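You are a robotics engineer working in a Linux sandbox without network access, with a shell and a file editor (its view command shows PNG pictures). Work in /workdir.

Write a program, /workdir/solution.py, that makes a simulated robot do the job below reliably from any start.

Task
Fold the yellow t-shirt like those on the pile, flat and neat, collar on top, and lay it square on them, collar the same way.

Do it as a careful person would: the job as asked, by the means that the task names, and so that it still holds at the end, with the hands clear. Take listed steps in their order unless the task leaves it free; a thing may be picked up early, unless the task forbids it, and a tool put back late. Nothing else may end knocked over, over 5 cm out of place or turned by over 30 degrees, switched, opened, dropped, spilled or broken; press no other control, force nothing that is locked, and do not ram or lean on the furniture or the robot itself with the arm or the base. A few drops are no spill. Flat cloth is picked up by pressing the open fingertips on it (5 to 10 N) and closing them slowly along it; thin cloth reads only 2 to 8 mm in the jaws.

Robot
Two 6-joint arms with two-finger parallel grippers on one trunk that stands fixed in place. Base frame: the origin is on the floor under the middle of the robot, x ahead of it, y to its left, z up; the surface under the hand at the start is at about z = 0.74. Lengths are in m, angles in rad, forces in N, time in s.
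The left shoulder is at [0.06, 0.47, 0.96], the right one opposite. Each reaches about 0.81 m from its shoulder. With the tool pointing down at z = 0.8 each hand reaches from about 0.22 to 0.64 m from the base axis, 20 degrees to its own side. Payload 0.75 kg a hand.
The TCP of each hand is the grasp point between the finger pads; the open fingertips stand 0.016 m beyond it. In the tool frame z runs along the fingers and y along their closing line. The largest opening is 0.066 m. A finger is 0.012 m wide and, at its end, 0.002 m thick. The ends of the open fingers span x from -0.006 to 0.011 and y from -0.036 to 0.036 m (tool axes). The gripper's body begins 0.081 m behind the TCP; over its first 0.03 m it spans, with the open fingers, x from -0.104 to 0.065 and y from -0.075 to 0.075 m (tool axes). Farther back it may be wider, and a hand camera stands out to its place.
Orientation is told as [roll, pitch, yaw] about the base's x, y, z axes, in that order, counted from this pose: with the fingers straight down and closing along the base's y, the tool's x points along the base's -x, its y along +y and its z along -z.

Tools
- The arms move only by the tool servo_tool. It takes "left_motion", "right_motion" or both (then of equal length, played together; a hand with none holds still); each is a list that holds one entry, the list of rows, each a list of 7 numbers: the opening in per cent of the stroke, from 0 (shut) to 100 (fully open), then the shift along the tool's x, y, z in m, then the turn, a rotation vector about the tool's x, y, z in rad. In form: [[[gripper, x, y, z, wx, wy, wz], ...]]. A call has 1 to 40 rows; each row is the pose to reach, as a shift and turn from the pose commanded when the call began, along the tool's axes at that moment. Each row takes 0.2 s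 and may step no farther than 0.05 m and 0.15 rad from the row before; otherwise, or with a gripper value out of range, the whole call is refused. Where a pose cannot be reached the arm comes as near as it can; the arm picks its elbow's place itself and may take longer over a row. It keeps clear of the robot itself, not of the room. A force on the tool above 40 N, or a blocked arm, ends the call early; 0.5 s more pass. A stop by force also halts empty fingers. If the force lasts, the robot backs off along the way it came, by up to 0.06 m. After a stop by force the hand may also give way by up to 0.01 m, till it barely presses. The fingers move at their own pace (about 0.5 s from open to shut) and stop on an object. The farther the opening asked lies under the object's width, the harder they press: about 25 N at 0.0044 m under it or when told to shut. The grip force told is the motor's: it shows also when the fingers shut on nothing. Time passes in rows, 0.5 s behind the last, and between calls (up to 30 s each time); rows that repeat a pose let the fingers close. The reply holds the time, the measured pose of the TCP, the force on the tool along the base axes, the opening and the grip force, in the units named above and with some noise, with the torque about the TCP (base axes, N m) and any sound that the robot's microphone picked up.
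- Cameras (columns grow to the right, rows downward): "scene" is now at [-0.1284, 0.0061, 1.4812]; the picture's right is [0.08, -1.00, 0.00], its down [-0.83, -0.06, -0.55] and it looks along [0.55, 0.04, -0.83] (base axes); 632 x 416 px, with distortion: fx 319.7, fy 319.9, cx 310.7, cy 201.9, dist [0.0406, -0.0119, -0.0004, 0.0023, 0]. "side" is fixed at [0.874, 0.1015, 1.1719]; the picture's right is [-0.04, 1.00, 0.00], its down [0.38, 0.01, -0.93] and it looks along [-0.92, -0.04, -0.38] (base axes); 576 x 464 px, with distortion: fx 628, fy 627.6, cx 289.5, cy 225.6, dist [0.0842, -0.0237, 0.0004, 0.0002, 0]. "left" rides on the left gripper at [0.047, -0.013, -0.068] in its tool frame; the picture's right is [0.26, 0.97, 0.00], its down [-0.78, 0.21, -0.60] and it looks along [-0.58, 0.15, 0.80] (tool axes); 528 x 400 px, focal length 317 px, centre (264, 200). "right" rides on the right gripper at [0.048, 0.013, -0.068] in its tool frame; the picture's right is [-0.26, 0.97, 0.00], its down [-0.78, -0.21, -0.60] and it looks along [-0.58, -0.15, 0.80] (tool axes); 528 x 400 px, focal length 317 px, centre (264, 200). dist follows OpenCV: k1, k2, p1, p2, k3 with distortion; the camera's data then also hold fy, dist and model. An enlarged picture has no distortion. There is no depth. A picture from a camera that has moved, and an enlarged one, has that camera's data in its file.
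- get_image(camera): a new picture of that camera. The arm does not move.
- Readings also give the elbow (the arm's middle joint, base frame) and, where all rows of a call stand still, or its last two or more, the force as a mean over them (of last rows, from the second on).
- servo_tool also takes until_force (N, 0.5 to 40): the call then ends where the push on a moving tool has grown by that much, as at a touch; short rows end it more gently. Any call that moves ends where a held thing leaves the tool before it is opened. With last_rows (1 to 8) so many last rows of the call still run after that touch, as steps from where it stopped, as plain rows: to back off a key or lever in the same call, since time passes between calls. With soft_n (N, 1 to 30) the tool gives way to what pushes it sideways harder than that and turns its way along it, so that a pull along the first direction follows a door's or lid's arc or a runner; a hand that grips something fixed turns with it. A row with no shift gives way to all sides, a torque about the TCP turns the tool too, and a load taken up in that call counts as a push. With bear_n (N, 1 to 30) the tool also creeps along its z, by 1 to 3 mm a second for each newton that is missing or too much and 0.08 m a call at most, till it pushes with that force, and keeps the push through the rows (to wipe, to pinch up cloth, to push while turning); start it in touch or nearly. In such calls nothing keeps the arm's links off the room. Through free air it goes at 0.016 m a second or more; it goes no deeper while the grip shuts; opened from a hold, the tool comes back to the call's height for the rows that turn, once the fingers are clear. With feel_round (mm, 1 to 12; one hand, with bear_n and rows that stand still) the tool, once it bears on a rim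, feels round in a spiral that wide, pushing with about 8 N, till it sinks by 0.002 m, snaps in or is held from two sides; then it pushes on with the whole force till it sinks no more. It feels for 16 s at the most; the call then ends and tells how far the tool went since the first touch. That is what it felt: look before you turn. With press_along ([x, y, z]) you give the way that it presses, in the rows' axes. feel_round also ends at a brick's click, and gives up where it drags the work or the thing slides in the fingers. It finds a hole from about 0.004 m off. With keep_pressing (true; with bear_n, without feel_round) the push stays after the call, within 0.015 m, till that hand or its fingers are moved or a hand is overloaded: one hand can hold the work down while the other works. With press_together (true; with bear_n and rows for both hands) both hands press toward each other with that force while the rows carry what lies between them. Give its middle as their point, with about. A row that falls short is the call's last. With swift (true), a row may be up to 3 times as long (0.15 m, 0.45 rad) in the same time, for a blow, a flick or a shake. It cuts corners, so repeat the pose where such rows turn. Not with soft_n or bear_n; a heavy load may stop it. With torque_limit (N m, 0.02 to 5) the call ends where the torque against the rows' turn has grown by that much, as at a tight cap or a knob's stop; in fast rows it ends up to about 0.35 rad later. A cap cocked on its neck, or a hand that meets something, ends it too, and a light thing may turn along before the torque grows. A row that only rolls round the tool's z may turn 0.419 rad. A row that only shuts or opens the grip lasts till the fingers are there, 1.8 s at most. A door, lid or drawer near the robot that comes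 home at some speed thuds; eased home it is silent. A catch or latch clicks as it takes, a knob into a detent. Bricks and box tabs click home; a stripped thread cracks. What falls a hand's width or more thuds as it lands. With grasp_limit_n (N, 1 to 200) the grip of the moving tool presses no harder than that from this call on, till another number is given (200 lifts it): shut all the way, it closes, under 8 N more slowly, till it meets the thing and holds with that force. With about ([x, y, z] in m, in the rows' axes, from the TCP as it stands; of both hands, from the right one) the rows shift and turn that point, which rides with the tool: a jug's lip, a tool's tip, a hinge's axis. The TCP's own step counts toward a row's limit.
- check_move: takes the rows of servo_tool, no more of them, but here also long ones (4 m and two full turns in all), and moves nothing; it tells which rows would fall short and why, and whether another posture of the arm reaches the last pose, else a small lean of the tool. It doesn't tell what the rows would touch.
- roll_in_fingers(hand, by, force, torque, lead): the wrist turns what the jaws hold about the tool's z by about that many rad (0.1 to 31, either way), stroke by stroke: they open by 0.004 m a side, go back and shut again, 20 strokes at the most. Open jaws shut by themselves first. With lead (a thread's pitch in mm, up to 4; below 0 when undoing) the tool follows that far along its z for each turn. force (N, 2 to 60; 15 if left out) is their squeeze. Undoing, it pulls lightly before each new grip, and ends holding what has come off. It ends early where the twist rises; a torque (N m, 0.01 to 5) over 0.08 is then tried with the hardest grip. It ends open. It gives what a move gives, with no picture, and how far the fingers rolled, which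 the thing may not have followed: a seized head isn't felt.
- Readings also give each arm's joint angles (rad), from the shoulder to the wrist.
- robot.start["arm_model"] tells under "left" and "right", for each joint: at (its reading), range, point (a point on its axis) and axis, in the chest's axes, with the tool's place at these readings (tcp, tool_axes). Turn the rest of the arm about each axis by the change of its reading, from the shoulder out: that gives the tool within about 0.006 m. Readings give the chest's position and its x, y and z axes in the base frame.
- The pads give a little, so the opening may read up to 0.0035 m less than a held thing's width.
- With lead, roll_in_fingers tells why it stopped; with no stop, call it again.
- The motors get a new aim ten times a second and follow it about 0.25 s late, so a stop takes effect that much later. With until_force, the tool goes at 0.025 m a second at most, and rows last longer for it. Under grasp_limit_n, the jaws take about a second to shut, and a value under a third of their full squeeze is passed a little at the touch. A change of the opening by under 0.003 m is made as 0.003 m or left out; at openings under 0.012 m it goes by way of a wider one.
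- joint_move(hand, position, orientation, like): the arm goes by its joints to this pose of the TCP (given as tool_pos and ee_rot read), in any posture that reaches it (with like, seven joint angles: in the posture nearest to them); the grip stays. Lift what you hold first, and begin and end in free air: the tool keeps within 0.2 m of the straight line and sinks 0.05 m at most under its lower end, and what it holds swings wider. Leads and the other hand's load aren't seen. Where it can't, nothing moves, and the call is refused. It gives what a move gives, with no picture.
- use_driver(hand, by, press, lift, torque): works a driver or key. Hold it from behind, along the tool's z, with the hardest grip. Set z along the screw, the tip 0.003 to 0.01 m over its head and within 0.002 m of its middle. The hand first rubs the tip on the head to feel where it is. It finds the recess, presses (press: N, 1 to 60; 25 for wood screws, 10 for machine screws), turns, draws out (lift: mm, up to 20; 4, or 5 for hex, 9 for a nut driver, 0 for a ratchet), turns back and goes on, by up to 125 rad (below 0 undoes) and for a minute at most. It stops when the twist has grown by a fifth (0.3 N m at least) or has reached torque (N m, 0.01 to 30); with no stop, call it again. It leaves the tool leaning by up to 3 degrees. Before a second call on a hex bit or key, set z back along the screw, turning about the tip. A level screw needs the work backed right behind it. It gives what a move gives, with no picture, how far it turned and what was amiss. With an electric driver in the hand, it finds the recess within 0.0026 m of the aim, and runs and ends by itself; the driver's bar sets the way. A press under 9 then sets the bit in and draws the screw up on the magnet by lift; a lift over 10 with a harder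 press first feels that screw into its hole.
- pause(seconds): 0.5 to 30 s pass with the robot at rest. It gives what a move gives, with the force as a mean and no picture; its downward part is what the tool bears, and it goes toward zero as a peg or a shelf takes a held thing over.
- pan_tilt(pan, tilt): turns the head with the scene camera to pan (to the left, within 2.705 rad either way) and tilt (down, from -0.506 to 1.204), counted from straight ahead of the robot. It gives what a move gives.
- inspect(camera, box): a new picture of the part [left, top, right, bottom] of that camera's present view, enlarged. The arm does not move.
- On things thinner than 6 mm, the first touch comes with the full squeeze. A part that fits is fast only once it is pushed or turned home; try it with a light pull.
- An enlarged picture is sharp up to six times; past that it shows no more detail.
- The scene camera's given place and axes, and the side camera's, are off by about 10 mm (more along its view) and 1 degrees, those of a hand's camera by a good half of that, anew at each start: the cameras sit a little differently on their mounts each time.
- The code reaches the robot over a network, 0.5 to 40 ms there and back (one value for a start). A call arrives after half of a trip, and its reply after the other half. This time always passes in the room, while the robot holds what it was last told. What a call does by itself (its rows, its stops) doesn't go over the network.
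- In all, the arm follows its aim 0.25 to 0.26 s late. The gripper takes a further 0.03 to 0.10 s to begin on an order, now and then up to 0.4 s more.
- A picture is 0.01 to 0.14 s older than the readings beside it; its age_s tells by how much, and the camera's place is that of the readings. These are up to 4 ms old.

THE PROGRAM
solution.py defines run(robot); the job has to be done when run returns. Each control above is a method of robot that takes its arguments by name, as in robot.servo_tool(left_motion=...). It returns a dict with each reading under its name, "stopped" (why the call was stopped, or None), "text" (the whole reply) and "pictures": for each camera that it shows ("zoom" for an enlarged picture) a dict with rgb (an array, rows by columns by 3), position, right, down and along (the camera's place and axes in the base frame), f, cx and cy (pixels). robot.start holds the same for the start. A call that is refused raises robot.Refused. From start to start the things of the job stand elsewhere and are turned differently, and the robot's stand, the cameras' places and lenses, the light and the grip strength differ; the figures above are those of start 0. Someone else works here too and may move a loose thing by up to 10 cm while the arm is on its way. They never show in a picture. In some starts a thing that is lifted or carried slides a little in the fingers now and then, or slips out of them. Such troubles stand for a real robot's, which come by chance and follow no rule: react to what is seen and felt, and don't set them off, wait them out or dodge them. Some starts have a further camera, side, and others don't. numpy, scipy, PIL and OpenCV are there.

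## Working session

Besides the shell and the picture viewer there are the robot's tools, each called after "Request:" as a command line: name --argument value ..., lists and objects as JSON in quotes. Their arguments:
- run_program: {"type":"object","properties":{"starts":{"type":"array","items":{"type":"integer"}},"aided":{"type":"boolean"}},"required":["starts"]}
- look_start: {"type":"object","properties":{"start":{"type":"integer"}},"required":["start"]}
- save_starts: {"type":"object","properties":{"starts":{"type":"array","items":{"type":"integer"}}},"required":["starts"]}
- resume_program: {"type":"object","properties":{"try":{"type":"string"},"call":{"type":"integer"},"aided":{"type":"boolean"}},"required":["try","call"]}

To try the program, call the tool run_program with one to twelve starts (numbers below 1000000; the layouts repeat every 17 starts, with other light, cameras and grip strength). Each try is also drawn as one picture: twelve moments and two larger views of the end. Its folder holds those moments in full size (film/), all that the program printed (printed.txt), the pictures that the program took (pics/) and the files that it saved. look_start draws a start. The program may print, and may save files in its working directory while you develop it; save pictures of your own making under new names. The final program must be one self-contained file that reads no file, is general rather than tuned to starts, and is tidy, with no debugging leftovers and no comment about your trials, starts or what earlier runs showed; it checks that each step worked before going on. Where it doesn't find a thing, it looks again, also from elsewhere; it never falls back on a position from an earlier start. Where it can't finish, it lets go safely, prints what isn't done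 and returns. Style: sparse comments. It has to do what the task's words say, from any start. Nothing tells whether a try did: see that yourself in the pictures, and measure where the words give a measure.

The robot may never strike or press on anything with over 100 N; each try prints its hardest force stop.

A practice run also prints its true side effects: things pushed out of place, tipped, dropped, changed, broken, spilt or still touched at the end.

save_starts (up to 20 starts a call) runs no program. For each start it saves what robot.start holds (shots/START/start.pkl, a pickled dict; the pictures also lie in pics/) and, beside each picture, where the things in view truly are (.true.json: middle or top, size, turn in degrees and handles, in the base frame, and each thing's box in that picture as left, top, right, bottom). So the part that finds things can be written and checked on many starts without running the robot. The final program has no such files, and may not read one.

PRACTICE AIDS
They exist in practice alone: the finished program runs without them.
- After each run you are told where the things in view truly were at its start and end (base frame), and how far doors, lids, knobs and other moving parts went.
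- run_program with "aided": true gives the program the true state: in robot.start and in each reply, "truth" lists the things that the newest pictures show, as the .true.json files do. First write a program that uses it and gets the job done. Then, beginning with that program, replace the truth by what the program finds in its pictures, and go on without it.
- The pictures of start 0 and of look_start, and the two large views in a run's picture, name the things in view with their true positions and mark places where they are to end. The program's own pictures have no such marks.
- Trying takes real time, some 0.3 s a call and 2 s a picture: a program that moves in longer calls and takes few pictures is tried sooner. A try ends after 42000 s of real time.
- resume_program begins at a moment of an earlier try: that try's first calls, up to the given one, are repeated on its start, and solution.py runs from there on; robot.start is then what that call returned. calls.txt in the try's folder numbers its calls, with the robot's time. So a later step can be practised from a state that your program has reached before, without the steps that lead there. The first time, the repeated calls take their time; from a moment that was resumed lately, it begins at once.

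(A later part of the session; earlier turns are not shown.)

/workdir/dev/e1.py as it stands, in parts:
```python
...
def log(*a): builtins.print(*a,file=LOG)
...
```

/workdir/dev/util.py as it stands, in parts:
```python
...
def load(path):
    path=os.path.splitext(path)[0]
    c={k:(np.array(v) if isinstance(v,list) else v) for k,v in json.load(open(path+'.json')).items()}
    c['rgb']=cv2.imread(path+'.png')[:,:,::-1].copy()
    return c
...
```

View /workdir/dev/s.png

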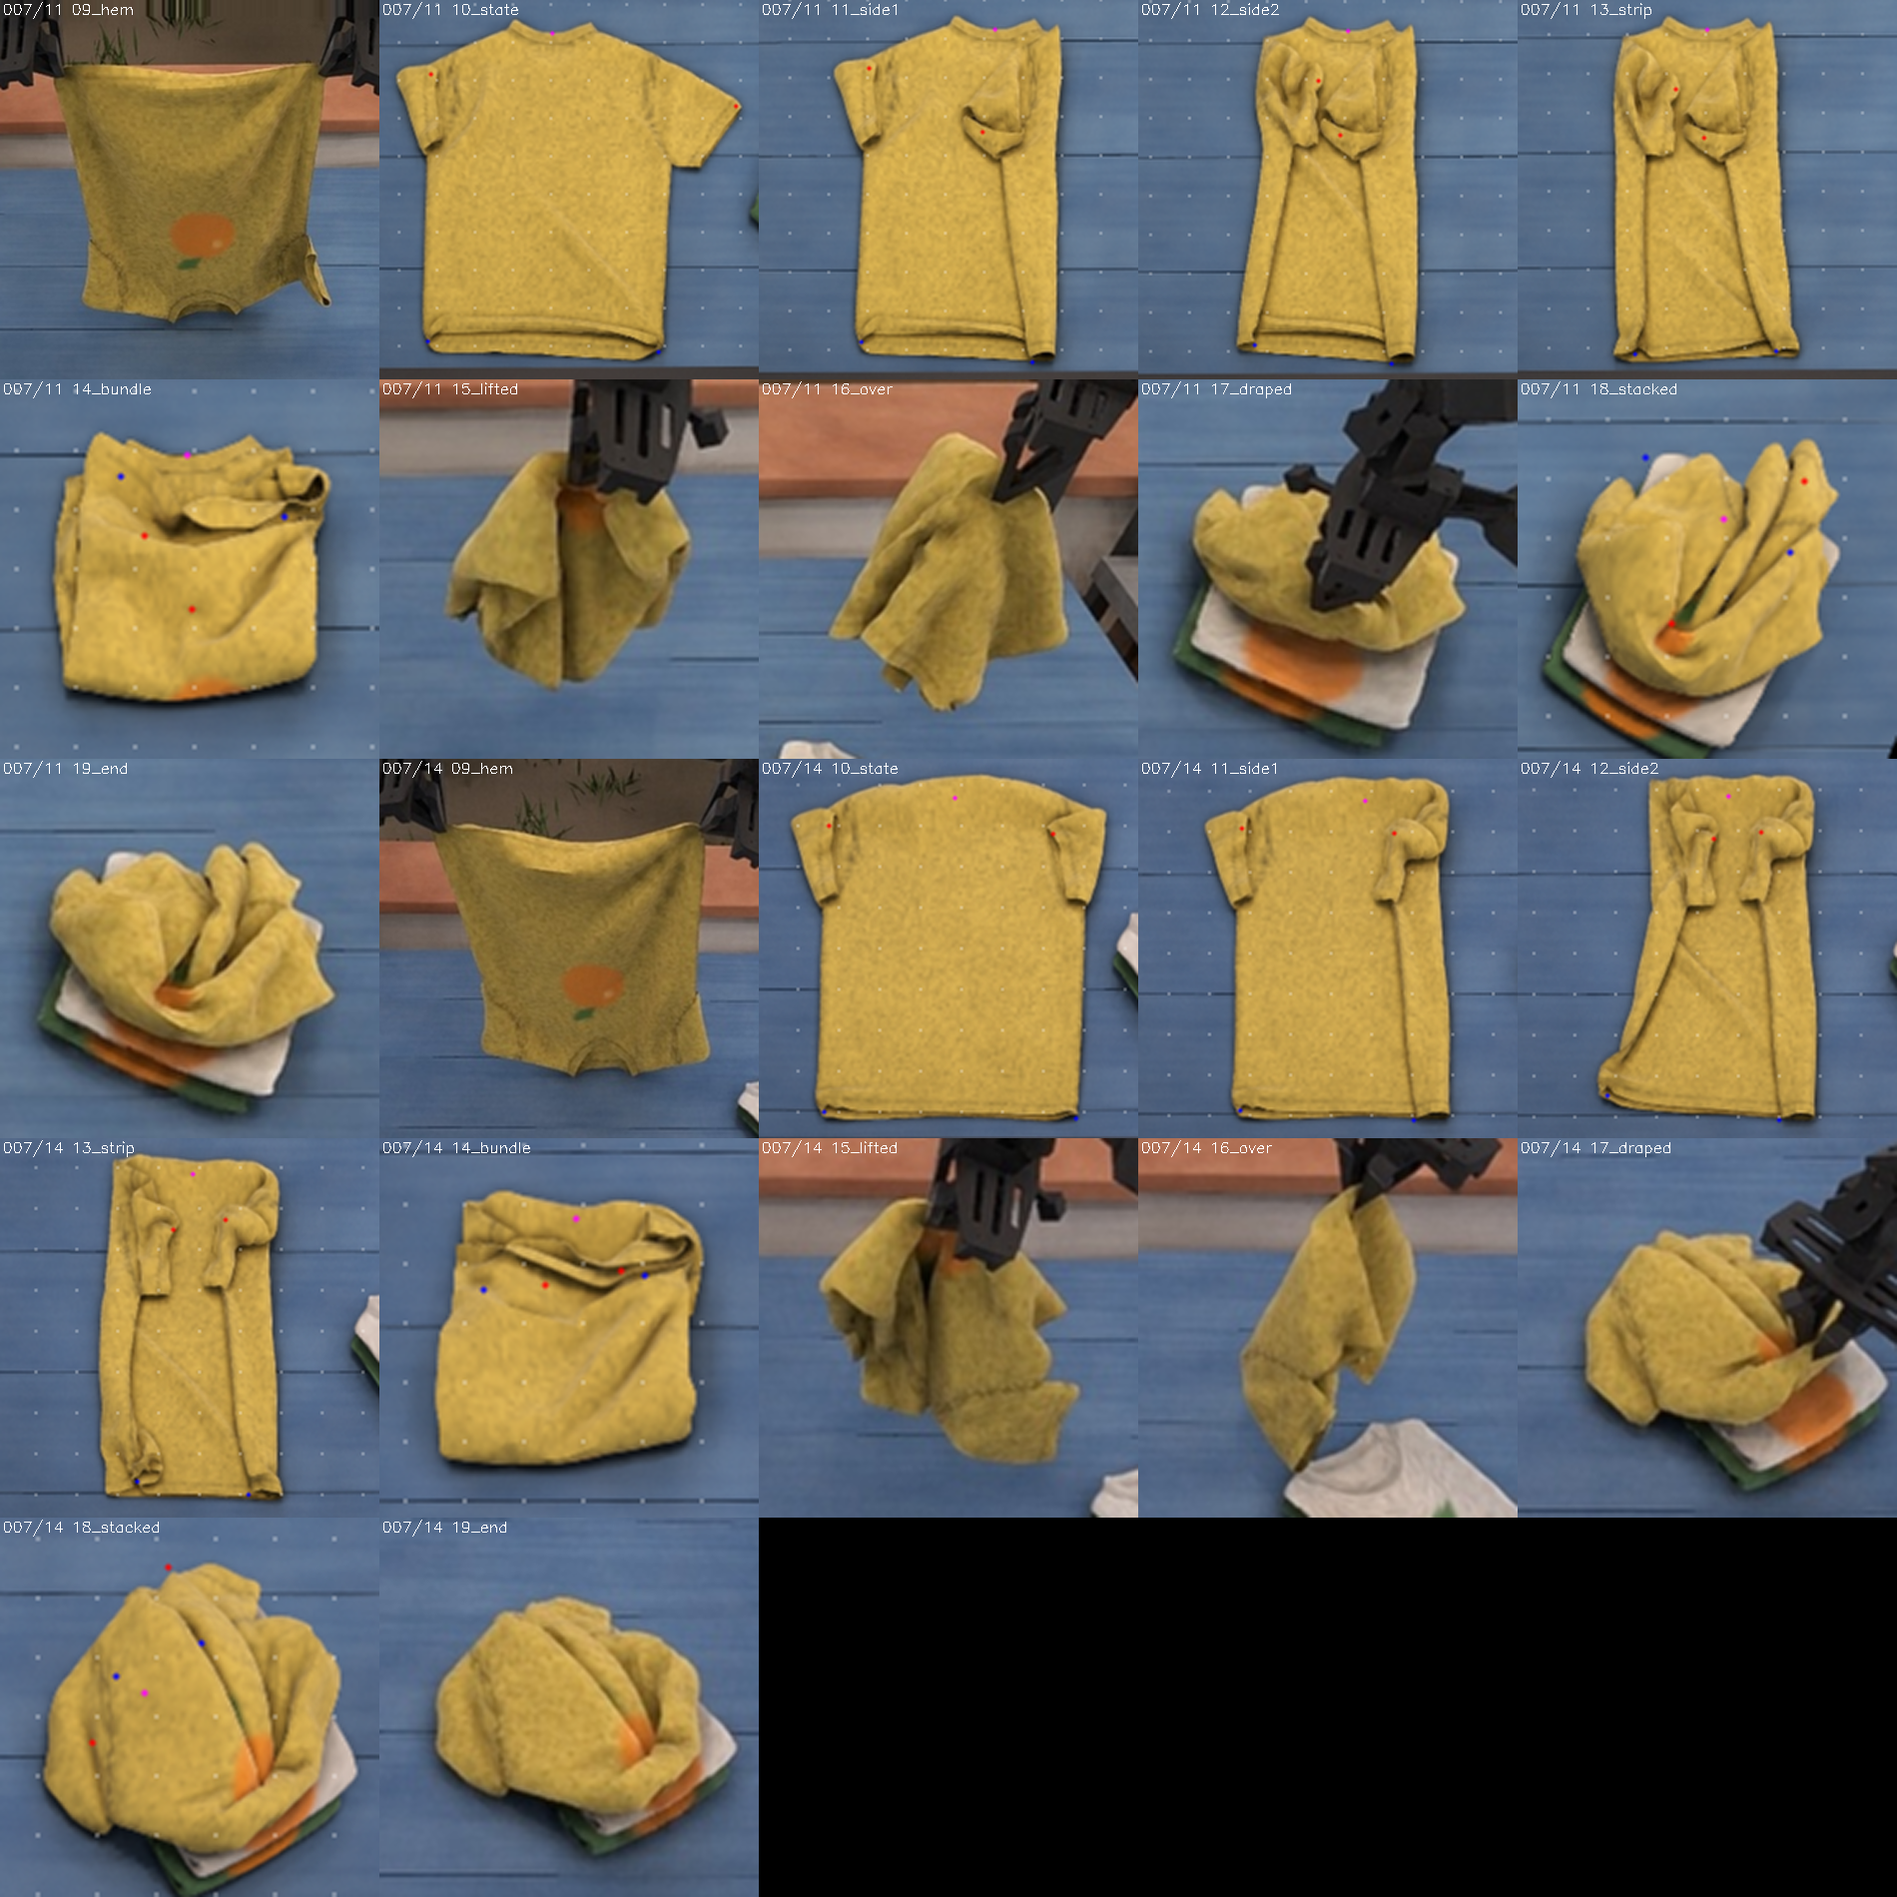

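```bash
cd /workdir/dev; cat piles.py; python3 piles.py; grep -h -A3 '^down' /workdir/runs/007_start*/log.txt | head -0; python3 - <<'E'
import re,glob
for f in sorted(glob.glob('/workdir/runs/007_start*/log.txt')):
    L=open(f).read().split('\n')
    for i,l in enumerate(L):
        if l.startswith('down'):
            t0=float(re.search(r't=([\d.]+)',l).group(1)); j=i+1; F=[]
            while L[j].startswith('     l') or L[j].startswith('     r'): F.append(re.search(r'F \[.*?, .*?, (.*?)\] w ([\d.]+)',L[j]).groups()); j+=1
            if L[j].startswith('shut'):
                t1=float(re.search(r't=([\d.]+)',L[j]).group(1)); W=[L[j+1+k].split(' w ')[1] for k in range(len(F))]
                print('%.1f'%(t1-t0),F,W)
E
```

```text
from util import *
for k in range(17):
    T=json.load(open(f'/workdir/shots/{k}/pics/000_scene.true.json'))['things']
    if k==0: print(json.dumps(T))
    o=[]
    for t in T:
        if 'folded' in t['name']:
            a=np.radians(t.get('yaw',t.get('turn',0)))+np.pi/2; c=np.array(t['centre'][:2]); u,v=way(a),way(a+np.pi/2)
            o.append((t['name'][7:12],c,round(np.degrees(a)),(c+0.1145*u+0.0945*v).round(2),(c-0.1145*u+0.0945*v).round(2)))
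    print(k,*o)
[{"name": "yellow t-shirt", "centre": [0.356, 0.144, 0.768], "corners": [[0.345, 0.032, 0.751], [0.475, 0.1, 0.747], [0.356, 0.243, 0.778], [0.261, 0.218, 0.753]], "top_z": 0.813, "own_corners": [[0.292, 0.159, 0.742], [0.325, 0.073, 0.742], [0.356, 0.047, 0.741], [0.308, 0.224, 0.741]], "lies_open": 0.2, "neck": [0.456, 0.128, 0.742], "box": [230, 164, 314, 231]}, {"name": "folded white t-shirt", "centre": [0.507, -0.398, 0.771], "size": [0.189, 0.229, 0.021], "yaw": -103.0, "tilt": 0, "foot_top_z": [0.761, 0.782], "box": [436, 130, 507, 199]}, {"name": "folded green t-shirt", "centre": [0.505, -0.396, 0.75], "size": [0.189, 0.229, 0.021], "yaw": -106.0, "tilt": 0, "foot_top_z": [0.738, 0.762], "box": [431, 137, 497, 204]}]
0 ('white', array([ 0.507, -0.398]), -13, array([ 0.64, -0.33]), array([ 0.42, -0.28])) ('green', array([ 0.505, -0.396]), -16, array([ 0.64, -0.34]), array([ 0.42, -0.27]))
1
2 ('white', array([ 0.43 , -0.359]), 22, array([ 0.5 , -0.23]), array([ 0.29, -0.31])) ('green', array([ 0.428, -0.356]), 20, array([ 0.5 , -0.23]), array([ 0.29, -0.31]))
3 ('white', array([ 0.476, -0.321]), 15, array([ 0.56, -0.2 ]), array([ 0.34, -0.26])) ('green', array([ 0.475, -0.312]), 12, array([ 0.57, -0.2 ]), array([ 0.34, -0.24]))
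4 ('white', array([ 0.412, -0.398]), 15, array([ 0.5 , -0.28]), array([ 0.28, -0.34])) ('green', array([ 0.411, -0.389]), 13, array([ 0.5 , -0.27]), array([ 0.28, -0.32]))
5 ('white', array([ 0.395, -0.503]), -15, array([ 0.53, -0.44]), array([ 0.31, -0.38])) ('green', array([ 0.393, -0.5  ]), -17, array([ 0.53, -0.44]), array([ 0.31, -0.38]))
6 ('white', array([ 0.399, -0.386]), -24, array([ 0.54, -0.35]), array([ 0.33, -0.25])) ('green', array([ 0.397, -0.377]), -26, array([ 0.54, -0.34]), array([ 0.34, -0.24]))
7 ('white', array([ 0.394, -0.471]), -23, array([ 0.54, -0.43]), array([ 0.33, -0.34])) ('green', array([ 0.392, -0.462]), -25, array([ 0.54, -0.42]), array([ 0.33, -0.33]))
8 ('white', array([ 0.512, -0.364]), 17, array([ 0.59, -0.24]), array([ 0.37, -0.31])) ('green', array([ 0.51 , -0.357]), 15, array([ 0.6 , -0.24]), array([ 0.37, -0.3 ]))
9 ('white', array([ 0.387, -0.295]), 25, array([ 0.45, -0.16]), array([ 0.24, -0.26])) ('green', array([ 0.384, -0.294]), 22, array([ 0.45, -0.16]), array([ 0.24, -0.25]))
10 ('white', array([ 0.506, -0.365]), 8, array([ 0.61, -0.26]), array([ 0.38, -0.29])) ('green', array([ 0.506, -0.356]), 6, array([ 0.61, -0.25]), array([ 0.38, -0.27]))
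11 ('white', array([ 0.467, -0.392]), -29, array([ 0.61, -0.36]), array([ 0.41, -0.25])) ('green', array([ 0.465, -0.384]), -31, array([ 0.61, -0.36]), array([ 0.42, -0.24]))
12 ('white', array([ 0.461, -0.359]), 2, array([ 0.57, -0.26]), array([ 0.34, -0.27])) ('green', array([ 0.459, -0.355]), 0, array([ 0.57, -0.26]), array([ 0.34, -0.26]))
13 ('white', array([ 0.503, -0.381]), -23, array([ 0.65, -0.34]), array([ 0.43, -0.25])) ('green', array([ 0.501, -0.372]), -25, array([ 0.64, -0.33]), array([ 0.44, -0.24]))
14 ('white', array([ 0.407, -0.255]), 33, array([ 0.45, -0.11]), array([ 0.26, -0.24])) ('green', array([ 0.402, -0.256]), 31, array([ 0.45, -0.12]), array([ 0.26, -0.23]))
15 ('white', array([ 0.45 , -0.369]), -9, array([ 0.58, -0.29]), array([ 0.35, -0.26])) ('green', array([ 0.448, -0.371]), -12, array([ 0.58, -0.3 ]), array([ 0.36, -0.25]))
16 ('white', array([ 0.46 , -0.297]), -11, array([ 0.59, -0.23]), array([ 0.37, -0.18])) ('green', array([ 0.459, -0.297]), -13, array([ 0.59, -0.23]), array([ 0.37, -0.18]))
2.6 [('12.7', '0.0397')] ['0.0032 25.4']
6.1 [('10.2', '0.0397')] ['0.0026 6.0']
1.6 [('12.4', '0.0397')] ['0.0026 24.9']
1.5 [('10.2', '0.0394'), ('10.3', '0.0387')] ['0.0035 24.6', '0.0029 25.1']
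1.5 [('5.0', '0.0394')] ['0.0042 24.9']
6.2 [('5.6', '0.04'), ('10.1', '0.0394')] ['0.0038 24.9', '0.0026 6.3']
6.3 [('4.3', '0.0394'), ('12.4', '0.039')] ['0.0035 25.0', '0.0038 7.8']
6.1 [('8.9', '0.0394')] ['0.0037 7.6']
6.6 [('5.7', '0.0398')] ['0.0042 32.7']
1.6 [('2.4', '0.0399')] ['0.0029 33.7']
1.6 [('11.3', '0.0394')] ['0.0032 32.8']
1.5 [('11.0', '0.0393')] ['0.0027 33.1']
1.5 [('5.8', '0.0396')] ['0.0022 33.1']
6.2 [('7.3', '0.0396'), ('6.3', '0.0391')] ['0.0039 7.7', '0.0034 23.1']
2.5 [('14.1', '0.0391')] ['0.0038 32.5']
1.5 [('9.3', '0.0396')] ['0.0024 33.3']
2.7 [('3.5', '0.0394')] ['0.0029 32.7']
6.2 [('7.3', '0.0391'), ('5.5', '0.0398')] ['0.0034 13.5', '0.0034 33.5']
1.5 [('9.5', '0.0334'), ('4.8', '0.0334')] ['0.0022 33.1', '0.0031 33.1']
1.9 [('6.6', '0.0338')] ['0.0022 33.0']
5.9 [('8.9', '0.0341')] ['0.0053 3.5']
6.4 [('16.0', '0.0343'), ('6.7', '0.0341')] ['0.0024 33.2', '0.0058 4.1']
6.5 [('24.2', '0.0334'), ('13.4', '0.0334')] ['0.0041 33.4', '0.0041 32.9']
5.9 [('5.6', '0.0562')] ['0.0067 10.9']
2.5 [('10.9', '0.0391')] ['0.0032 32.3']
2.2 [('8.8', '0.0389')] ['0.0036 33.0']
1.5 [('6.1', '0.0399')] ['0.0034 33.7']
6.1 [('7.0', '0.0393'), ('5.1', '0.0393')] ['0.0036 14.0', '0.0034 32.9']
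1.6 [('6.3', '0.0336'), ('9.1', '0.0334')] ['0.0023 32.6', '0.0021 33.5']
6.2 [('11.0', '0.0338')] ['0.0067 7.4']
6.1 [('10.6', '0.034')] ['0.0053 5.8']
6.5 [('4.3', '0.0334'), ('9.6', '0.0336')] ['0.0025 32.8', '0.0032 33.1']
6.5 [('16.0', '0.0334'), ('11.9', '0.034')] ['0.0032 33.4', '0.0063 11.5']
2.1 [('6.2', '0.0563')] ['0.0057 23.2']
1.5 [('12.7', '0.0394')] ['0.0043 23.9']
6.1 [('13.8', '0.04')] ['0.0074 7.8']
6.1 [('12.1', '0.0403')] ['0.0056 4.9']
6.6 [('16.6', '0.04')] ['0.0022 24.0']
6.1 [('14.5', '0.0397'), ('13.5', '0.04')] ['0.0037 7.2', '0.005 23.8']
1.7 [('9.2', '0.0341'), ('15.4', '0.0335')] ['0.0025 23.9', '0.0028 24.5']
6.1 [('11.2', '0.04')] ['0.0043 7.4']
6.2 [('10.5', '0.04'), ('3.3', '0.04')] ['0.0029 29.0', '0.0025 11.9']
2.7 [('18.2', '0.0403')] ['0.0047 29.5']
2.6 [('8.5', '0.0392')] ['0.0032 29.5']
2.6 [('11.1', '0.0392')] ['0.004 28.7']
6.1 [('5.5', '0.04')] ['0.0032 6.5']
1.6 [('2.3', '0.0396')] ['0.0029 29.0']
2.6 [('8.0', '0.04')] ['0.0039 32.6']
1.6 [('10.9', '0.04')] ['0.0035 33.3']
1.5 [('6.8', '0.04')] ['0.0027 33.5']
2.8 [('26.9', '0.0398'), ('9.1', '0.0396')] ['0.0035 33.0', '0.0039 32.9']
1.6 [('11.7', '0.0396')] ['0.0042 32.9']
6.2 [('13.1', '0.0393')] ['0.0036 8.9']
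6.1 [('8.7', '0.0398')] ['0.0041 8.8']
6.2 [('9.6', '0.0403')] ['0.0038 10.5']
1.5 [('9.5', '0.0401')] ['0.0043 33.0']
6.1 [('1.3', '0.0401')] ['0.0031 12.8']
6.2 [('11.1', '0.0403')] ['0.0067 11.3']
6.1 [('10.0', '0.0396')] ['0.0036 11.5']
1.6 [('1.5', '0.0391')] ['0.0022 32.6']
2.6 [('11.6', '0.0391')] ['0.0036 20.8']
2.6 [('9.8', '0.0393')] ['0.0036 21.1']
2.5 [('11.1', '0.0397')] ['0.0029 21.3']
1.5 [('15.6', '0.0397')] ['0.0044 21.2']
6.2 [('14.5', '0.0397')] ['0.0042 4.2']
6.2 [('12.7', '0.0399')] ['0.004 8.1']
2.3 [('11.9', '0.0393')] ['0.0034 20.2']
6.2 [('6.6', '0.0399')] ['0.0037 8.7']
6.2 [('3.9', '0.0396')] ['0.0037 11.6']
6.2 [('10.4', '0.0394')] ['0.0032 9.3']
2.5 [('2.1', '0.0393')] ['0.0048 33.1']
6.1 [('3.7', '0.0393')] ['0.0041 8.2']
2.6 [('11.2', '0.0393')] ['0.0032 33.1']
6.2 [('6.7', '0.0398')] ['0.0044 8.8']
6.6 [('11.8', '0.0403')] ['0.0046 32.9']
6.2 [('5.6', '0.0396')] ['0.0066 14.9']
1.6 [('9.2', '0.0398')] ['0.0048 33.2']
6.1 [('5.1', '0.0398')] ['0.0037 11.6']
6.1 [('11.7', '0.0392')] ['0.0033 12.8']
2.6 [('12.6', '0.0398')] ['0.0039 26.8']
6.1 [('14.7', '0.0403')] ['0.0039 4.0']
6.1 [('5.3', '0.0395')] ['0.0026 7.2']
2.5 [('10.7', '0.039')] ['0.0042 27.2']
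6.1 [('9.2', '0.0395')] ['0.0036 7.6']
6.1 [('10.2', '0.0398')] ['0.0039 8.0']
```

```bash
cd /workdir/dev; python3 seq.py 007 'v0[1-9]_(state|drawn)|v1[0-3]_(state|drawn)' 190 0 2 3 4 5 6 7 8 9 10 11 14; for k in 0 2 3 4 5 6 7 8 9 10 11 14; do echo $k $(grep -E '^length|setback|sleeve score|hem score' /workdir/runs/007_start$k/log.txt | awk '{ if ($1=="length") printf "L%.2f ",$2; else if ($1=="setback") printf "SETBACK "; else printf "%s%s ",substr($1,1,1),$3}'); done
```

```text
0 h0.43 s0.55 L0.41 h0.64 s0.68 L0.46 h0.71 s0.77 h0.7 s0.71 L0.44 h0.73 s0.82 h0.7 s0.79
2 h0.41 s0.52 L0.29 h0.67 s0.68 L0.34 h0.64 s0.7 L0.32 h0.52 s0.68 L0.42 SETBACK h0.6 s0.95 h1.0 s0.78
3 h0.45 s0.58 L0.42 h0.69 s0.77 h0.64 s0.94 SETBACK h0.64 s0.94 L0.44 h0.62 s0.62 L0.41 h0.65 s0.61 L0.38 h0.7 s0.66 L0.47
4 h0.42 s0.55 L0.35 h0.63 s0.67 L0.43 h0.65 s0.78 h0.64 s0.67 L0.40 h0.69 s0.66 L0.45
5 h0.45 s0.57 L0.41 h0.59 s0.65 L0.41 h0.66 s0.68 L0.45 h0.61 s0.65 L0.44
6 h0.41 s0.53 L0.30 h0.52 s0.6 L0.45 h0.71 s0.98 L0.39 h0.57 s0.65 L0.44 h0.66 s0.78 L0.45
7 h0.42 s0.54 L0.42 h0.74 s0.72 L0.44 h0.67 s0.99 L0.42 h0.57 s0.61 L0.43
8 h0.48 s0.59 L0.27 h0.44 s0.63 L0.32 h0.56 s0.67 L0.40 h0.65 s0.64 L0.37 h0.77 s0.93 L0.44
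9 h0.44 s0.55 L0.40 h0.63 s0.62 L0.45 h0.67 s0.97 L0.48 h0.64 s0.99 L0.44
10 h0.47 s0.58 L0.43 h0.55 s0.63 L0.42 h0.65 s0.66 L0.43 h0.56 s0.62 L0.46 h0.65 s0.98
11 h0.47 s0.6 L0.22 h0.57 s0.76 L0.43 h0.66 s0.98 h1.0 s0.79
14 h0.41 s0.53 L0.41 h0.64 s0.7 L0.45 h0.66 s0.98 h0.99 s0.8
```

View /workdir/dev/s.png

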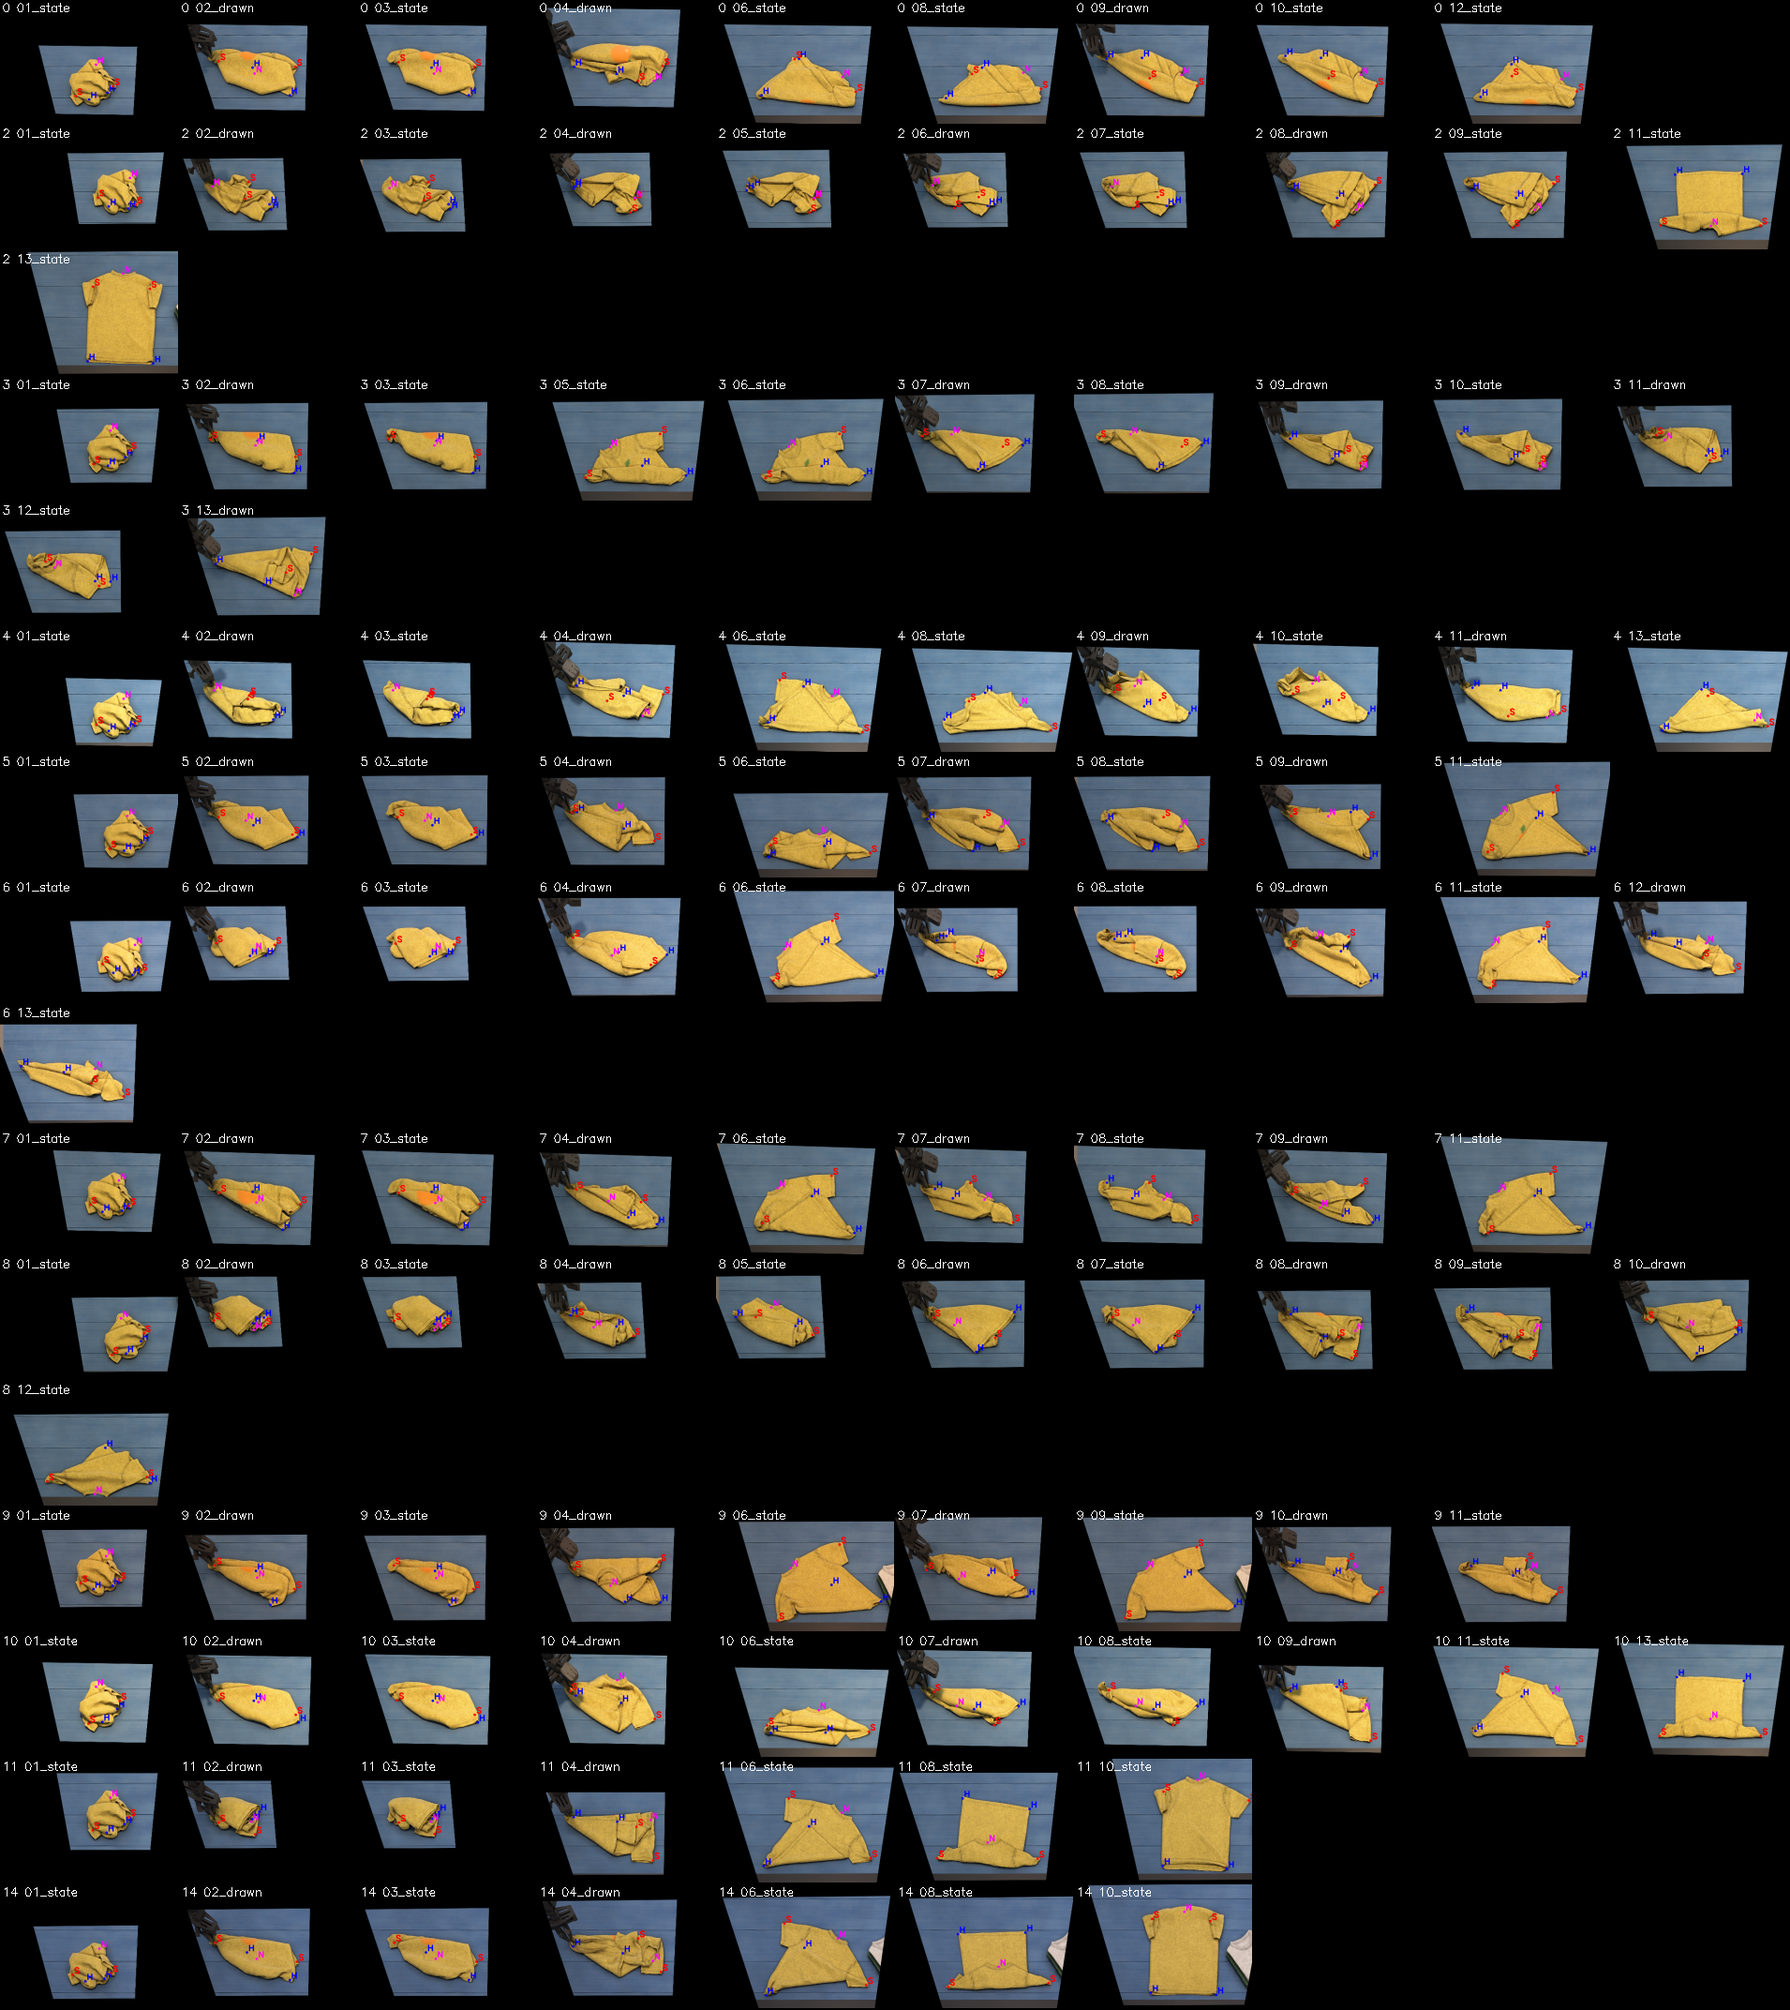

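```bash
cd /workdir/runs; for d in 002_start0 003_start0 004_start0 005_start0 006_start0 007_start0; do echo $d; cat $d/log.txt $d/printed.txt 2>/dev/null | grep -o 't=[0-9.]* real=[0-9]*' | sed -n '1p;$p'; done; cp /workdir/solution.py /workdir/dev/sol_007.py; cat > /workdir/solution.py <<'E'
import time
def run(robot):
    t=time.time(); print('begin',time.strftime('%H:%M:%S'),robot.start['t'])
    robot.pause(seconds=3)
    print('end',time.strftime('%H:%M:%S'),time.time()-t)
E
```

```text
002_start0
003_start0
004_start0
t=4.1 real=15
t=38.9 real=906
005_start0
t=2.7 real=8
t=35.5 real=118
006_start0
t=16.2 real=69
t=114.5 real=2165
007_start0
t=16.2 real=110
t=115.3 real=4014
```

Request:
run_program --starts '[0]' --aided true

```text
start 0: the program ran to its end; ended at 4 s after 1 calls; force stops 0; side effects: none; picture: runs/008_start0/film.png
truly, at the start (base frame, m): yellow t-shirt middle [0.356, 0.144, 0.768], its own corners (two of the hem, then the upper outer ends) [[0.292, 0.159, 0.742], [0.325, 0.073, 0.742], [0.356, 0.047, 0.741], [0.308, 0.224, 0.741]], the middle of its top edge [0.456, 0.128, 0.742], 20% lying open; folded white t-shirt middle [0.507, -0.398, 0.771], turned -103.0 degrees; folded green t-shirt middle [0.505, -0.396, 0.75], turned -106.0 degrees
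truly, at the end (base frame, m): yellow t-shirt middle [0.356, 0.144, 0.768], its own corners (two of the hem, then the upper outer ends) [[0.292, 0.159, 0.742], [0.325, 0.073, 0.742], [0.356, 0.047, 0.741], [0.308, 0.224, 0.741]], the middle of its top edge [0.456, 0.128, 0.742], 20% lying open; folded white t-shirt middle [0.507, -0.398, 0.771], turned -103.0 degrees; folded green t-shirt middle [0.505, -0.396, 0.75], turned -106.0 degrees
begin 13:44:22 0.0
end 13:44:30 8.386070251464844
```

Request:
resume_program --try "007_start11" --call 6 --aided true

```text
start 11: the program ran to its end; ended at 8 s after 1 calls; force stops 0; side effects: none; picture: runs/009_start11/film.png
truly, at the start (base frame, m): yellow t-shirt middle [0.479, 0.067, 0.768], its own corners (two of the hem, then the upper outer ends) [[0.414, 0.077, 0.742], [0.453, -0.006, 0.742], [0.486, -0.029, 0.741], [0.425, 0.144, 0.741]], the middle of its top edge [0.58, 0.058, 0.742], 20% lying open; folded white t-shirt middle [0.467, -0.392, 0.771], turned -119.0 degrees; folded green t-shirt middle [0.465, -0.384, 0.75], turned -121.0 degrees
truly, at the end (base frame, m): yellow t-shirt middle [0.479, 0.067, 0.768], its own corners (two of the hem, then the upper outer ends) [[0.414, 0.077, 0.742], [0.453, -0.006, 0.742], [0.486, -0.029, 0.741], [0.425, 0.144, 0.741]], the middle of its top edge [0.58, 0.058, 0.742], 20% lying open; folded white t-shirt middle [0.467, -0.392, 0.771], turned -119.0 degrees; folded green t-shirt middle [0.465, -0.384, 0.75], turned -121.0 degrees
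begin 13:45:31 4.4
end 13:45:42 11.423438310623169
```

Request:
resume_program --try "007_start14" --call 6 --aided true

```text
start 14: the program ran to its end; ended at 9 s after 1 calls; force stops 0; side effects: none; picture: runs/010_start14/film.png
truly, at the start (base frame, m): yellow t-shirt middle [0.363, 0.149, 0.768], its own corners (two of the hem, then the upper outer ends) [[0.304, 0.177, 0.742], [0.317, 0.087, 0.742], [0.342, 0.054, 0.741], [0.334, 0.238, 0.741]], the middle of its top edge [0.458, 0.111, 0.742], 20% lying open; folded white t-shirt middle [0.407, -0.255, 0.771], turned -57.0 degrees; folded green t-shirt middle [0.402, -0.256, 0.75], turned -59.0 degrees
truly, at the end (base frame, m): yellow t-shirt middle [0.363, 0.149, 0.768], its own corners (two of the hem, then the upper outer ends) [[0.304, 0.177, 0.742], [0.317, 0.087, 0.742], [0.342, 0.054, 0.741], [0.334, 0.238, 0.741]], the middle of its top edge [0.458, 0.111, 0.742], 20% lying open; folded white t-shirt middle [0.407, -0.255, 0.771], turned -57.0 degrees; folded green t-shirt middle [0.402, -0.256, 0.75], turned -59.0 degrees
begin 13:46:48 5.1
end 13:46:56 7.742443561553955
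```

```bash
cd /workdir/dev; cat ik.py util.py dry.py fake.py; python3 - <<'E'
import pickle,cv2,numpy as np
s=pickle.load(open('/workdir/shots/0/start.pkl','rb'))
m=s['arm_model']['right']
print(m if not isinstance(m,dict) else {k:(v if k!='joints' else '') for k,v in m.items()})
for j in m.get('joints',[]): print(j)
ims=[cv2.resize(cv2.imread(f'/workdir/shots/{k}/pics/000_scene.png'),None,fx=.75,fy=.75,interpolation=cv2.INTER_AREA) for k in (0,2,5,7,9,11,13,14,16)]
ims=[cv2.resize(i,(474,312)) for i in ims]
cv2.imwrite('s.png',np.vstack([np.hstack(ims[i:i+3]) for i in (0,3,6)]))
E
```

```text
import numpy as np
def ik(h,p,R):
    """base yaw, upper-arm elevation, forearm elevation, forearm roll, wrist pitch, wrist roll"""
    w=p-0.2*R[:,2]-np.array([0.06,0.47*(1 if h=='left' else -1),0.96])
    az=np.arctan2(w[1],w[0]); r=np.hypot(w[0],w[1]); d=min(np.linalg.norm(w),0.6057); el=np.arctan2(w[2],r)
    a=np.arccos((0.3058**2+d*d-0.09)/(2*0.3058*d)); b=np.arccos((0.09+d*d-0.3058**2)/(0.6*d))
    up,fo=el+a,el-b
    e=np.array([np.cos(az),np.sin(az),0]); s=np.array([-np.sin(az),np.cos(az),0]); Z=np.array([0,0,1.])
    f=e*np.cos(fo)+Z*np.sin(fo); n=np.cross(s,f)
    z=R[:,2]; pitch=np.arccos(np.clip(z@f,-1,1)); roll=np.arctan2(z@s,z@n)
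    ax=np.cross(f,z); ax/=np.linalg.norm(ax)+1e-12
    spin=np.arctan2(np.cross(ax,R[:,1])@z,ax@R[:,1])
    return np.array([az,up,fo,roll,pitch,spin])
import json,numpy as np,cv2,glob,sys,os
sys.path.insert(0,'/workdir/dev')
from core import *
def load(path):
    path=os.path.splitext(path)[0]
    c={k:(np.array(v) if isinstance(v,list) else v) for k,v in json.load(open(path+'.json')).items()}
    c['rgb']=cv2.imread(path+'.png')[:,:,::-1].copy()
    return c
def top(c,x=(0.15,1.05),y=(-0.85,0.85),res=0.002,z=0.74,grid=0.1):
    X,Y=np.meshgrid(np.arange(x[1],x[0],-res),np.arange(y[1],y[0],-res),indexing='ij')
    uv=project(c,np.stack([X,Y,X*0+z],-1)).astype(np.float32)
    im=cv2.remap(c['rgb'],uv[...,0],uv[...,1],cv2.INTER_LINEAR)[:,:,::-1].copy()
    if grid:
        for gx in np.arange(-1,1.2,grid):
            r=int(round((x[1]-gx)/res)); cv2.putText(im,'%.2f'%gx,(0,r),0,.35,(255,255,255))
            for gy in np.arange(-1,1.2,grid):
                q=int(round((y[1]-gy)/res)); cv2.drawMarker(im,(q,r),(255,255,255),0,5)
                cv2.putText(im,'%.1f'%gy,(q,10),0,.35,(255,255,255))
    return im
def sheet(ims,cols,out,w=None):
    if w: ims=[cv2.resize(i,(w,int(i.shape[0]*w/i.shape[1])),interpolation=cv2.INTER_AREA) for i in ims]
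    H=max(i.shape[0] for i in ims);W=max(i.shape[1] for i in ims)
    S=np.zeros((H*((len(ims)+cols-1)//cols),W*cols,3),np.uint8)
    for k,i in enumerate(ims): S[k//cols*H:k//cols*H+i.shape[0],k%cols*W:k%cols*W+i.shape[1]]=i
    cv2.imwrite(out,S)
"""Dry run of the stages on drawn views."""
import sys,os; sys.path.insert(0,'/workdir/dev')
from fake import *
import cv2
os.makedirs('/tmp/fake',exist_ok=True); os.chdir('/tmp/fake')
sp=importlib.util.spec_from_file_location('sol','/workdir/solution.py'); m=importlib.util.module_from_spec(sp); sp.loader.exec_module(m)
A=m.A
def draw(poly):
    im=np.zeros((m.ROWS,m.COLS,3),np.uint8); im[:]=(80,110,150); cv2.fillPoly(im,[np.round(m.to_px(poly)).astype(np.int32)],(220,180,60))
    return m.View(im.astype(np.float32),np.ones(im.shape[:2],bool))
def mk(k,variant=0):
    f=Fake(k); f.mod=m; m.VARIANT=variant
    j=m.Job.__new__(m.Job); m.Hands.__init__(j,f); j.eyes.left_edge=0.6
    T=[t for t in json.load(open(f'/workdir/shots/{k}/pics/000_scene.true.json'))['things'] if 'white' in t['name']][0]
    p=m.Pile.__new__(m.Pile); p.found=True; p.z=0.78; p.frame=m.Frame(T['centre'][:2],np.radians(T['yaw']+90)); p.size=A(0.22,0.18); p.corners=p.frame(m.BOX*p.size)
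    j.pile=p; j.eyes.pile=lambda z:p
    return j
def stage(n,j): print('--',n,round(j.robot.r['t'],1))
if __name__=='__main__':
  for k,var in ((0,0),(14,1),(11,1),(3,0)):
    j=mk(k,var); y=j.lane(); print('=====',k,'lane',y)
    v=draw(A([0.3,0.0],[0.5,0.0],[0.5,0.2],[0.3,0.2])); j.eyes.shirt=lambda z=0:v
    stage('draw',j); j.draw_out(v,A(0.5,0.2),0.02); j.pinch({'right':(A(0.33,0.04),-2.0)}); stage('lay',j); j.lay_out(0.33)
    stage('sleeves',j); j.pinch({'right':(A(0.53,0.0),-0.8),'left':(A(0.29,0.36),1.9)}); j.lay_out(0.42)
    fr=m.Frame((0.12,0.115),np.pi); v=draw(fr(m.SHAPE)); c=j.hem_corners(v); hands=j.share(c)
    res=[False,True]; j.front_faces_me=lambda s:res.pop(0)
    v1=draw(m.Frame((0.39,-0.01),1.8)(m.SHAPE+A(0.4,0))); j.eyes.shirt=lambda z=0:v1
    stage('hem',j); j.lay_by_hem(v,hands)
    fr=m.Frame((0.655,y),0); v=draw(fr(m.SHAPE)); j.eyes.shirt=lambda z=0:v
    stage('sides',j); j.fold_sides(v,fr)
    v=draw(fr(A([0.013,0.095],[-0.415,0.095],[-0.415,-0.095],[0.013,-0.095]))); stage('half',j); j.fold_half(fr)
    v=draw(fr(A([0.013,0.095],[-0.215,0.095],[-0.215,-0.095],[0.013,-0.095]))); stage('stack',j); j.stack(fr); stage('end',j)
"""Dry run of a program against a robot that only checks the rows' limits."""
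import sys,pickle,json,numpy as np,importlib.util
from scipy.spatial.transform import Rotation as Rot
sys.path.insert(0,'/workdir/dev')
from ik import ik
DOWN=np.diag([-1.,1,-1])
class Fake:
    class Refused(Exception): pass
    def __init__(s,k):
        s.start=pickle.load(open(f'/workdir/shots/{k}/start.pkl','rb'))
        s.start['truth']=json.load(open(f'/workdir/shots/{k}/pics/000_scene.true.json'))['things']
        s.j={}; s.r=dict(s.start); s.r['text']=''
    def servo_tool(s,**kw):
        r=s.r=dict(s.r); m=3 if kw.get('swift') else 1
        for h in('left','right'):
            if h+'_motion' in kw:
                rows=np.array(kw[h+'_motion'][0]); assert len(rows)<=40; json.dumps(kw)
                assert (rows[:,0]>=0).all() and (rows[:,0]<=100).all()
                z=np.vstack([np.zeros(7),rows])
                assert np.linalg.norm(np.diff(z[:,1:4],axis=0),axis=1).max()<=0.05*m
                Q=Rot.from_rotvec(z[:,4:]); assert (Q[:-1].inv()*Q[1:]).magnitude().max()<=0.15*m
                if np.linalg.norm(np.diff(z[:,4:],axis=0),axis=1).max()>0.15*m: print('rotvec diff',np.linalg.norm(np.diff(z[:,4:],axis=0),axis=1).max())
                R=Rot.from_euler('xyz',r[h+'_ee_rot']).as_matrix()@DOWN
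                for q in rows:
                    sl=s.mod.slack(h,r[h+'_tool_pos']+R@q[1:4],R@Rot.from_rotvec(q[4:]).as_matrix())
                    P=r[h+'_tool_pos']+R@q[1:4]; M=R@Rot.from_rotvec(q[4:]).as_matrix(); j=ik(h,P,M); j0=s.j.get(h,j); s.j[h]=j
                    if j[4]<0.25 or j[4]>2.15 or abs(j[5])>2.95 or abs(j[3])>2.5 or np.abs(j-j0).max()>0.62: print('JOINT',h,P.round(3),j.round(2),np.abs(j-j0).max().round(2))
                    low=min((P+M@np.array([x,y,-0.075]))[2] for x in(-0.104,0.075) for y in(-0.075,0.075) if abs(x)<1) if 0 else min((P+M@np.array(c))[2] for c in([0.075,0.03,-0.06],[0.075,-0.03,-0.06],[-0.104,0.03,-0.081],[-0.104,-0.03,-0.081],[0.02,0.075,-0.081],[0.02,-0.075,-0.081],[-0.04,0.075,-0.081],[-0.04,-0.075,-0.081]))
                    if low<0.742: print('LOW',h,P.round(3),low.round(3))
                    if sl<-0.008: print('OUT OF REACH',h,(r[h+'_tool_pos']+R@q[1:4]).round(3),sl)
                r[h+'_tool_pos']=(r[h+'_tool_pos']+R@rows[-1,1:4]).round(4).tolist()
                r[h+'_ee_rot']=Rot.from_matrix(R@Q[-1].as_matrix()@DOWN).as_euler('xyz').tolist()
                r[h+'_width']=max(0.005,rows[-1,0]*0.00066); n=len(rows)
        r['t']+=0.2*n+0.5
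        return r
    def inspect(s,**kw):
        r=dict(s.r); r['pictures']={'zoom':s.start['pictures']['scene']}; return r
    def __getattr__(s,n): return lambda **kw:s.r
if __name__=='__main__':
    import os; os.makedirs('/tmp/fake',exist_ok=True); os.chdir('/tmp/fake')
    sp=importlib.util.spec_from_file_location('sol','/workdir/solution.py'); m=importlib.util.module_from_spec(sp); sp.loader.exec_module(m)
    for k in sys.argv[1:]:
        f=Fake(int(k)); f.mod=m; m.run(f)
{'at': [0.94789, 0.47857, 0.0, 1.08577, -0.00017, 1.59314, 0.94248], 'range': [[-3.05433, 3.05433], [-1.81514, 1.22173], [0.0, 0.0], [0.03491, 3.10669], [-3.05433, 3.05433], [-1.8326, 2.19911], [-3.05433, 3.05433]], 'point': [[0.06, -0.47, -0.048], [0.06, -0.47, 0.0], [0.06, -0.47, 0.0], [0.1714, -0.3149, 0.2389], [0.2881, -0.1524, 0.2402], [0.3464, -0.0712, 0.2408], [0.3455, -0.0726, 0.1361]], 'axis': [[0.0, 0.0, 1.0], [-0.8122, 0.5834, 0.0], [0.0, 0.0, 0.0], [-0.8122, 0.5834, 0.0], [0.5834, 0.8122, 0.0065], [-0.8122, 0.5834, -0.0001], [-0.0091, -0.0129, -0.9999]], 'slides': [False, False, False, False, False, False, False], 'tcp': [0.3447, -0.0738, 0.0411], 'tool_axes': [[-1.0, -0.0046, 0.0084], [-0.0047, 0.9999, -0.0129], [-0.0083, -0.0129, -0.9999]]}
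```

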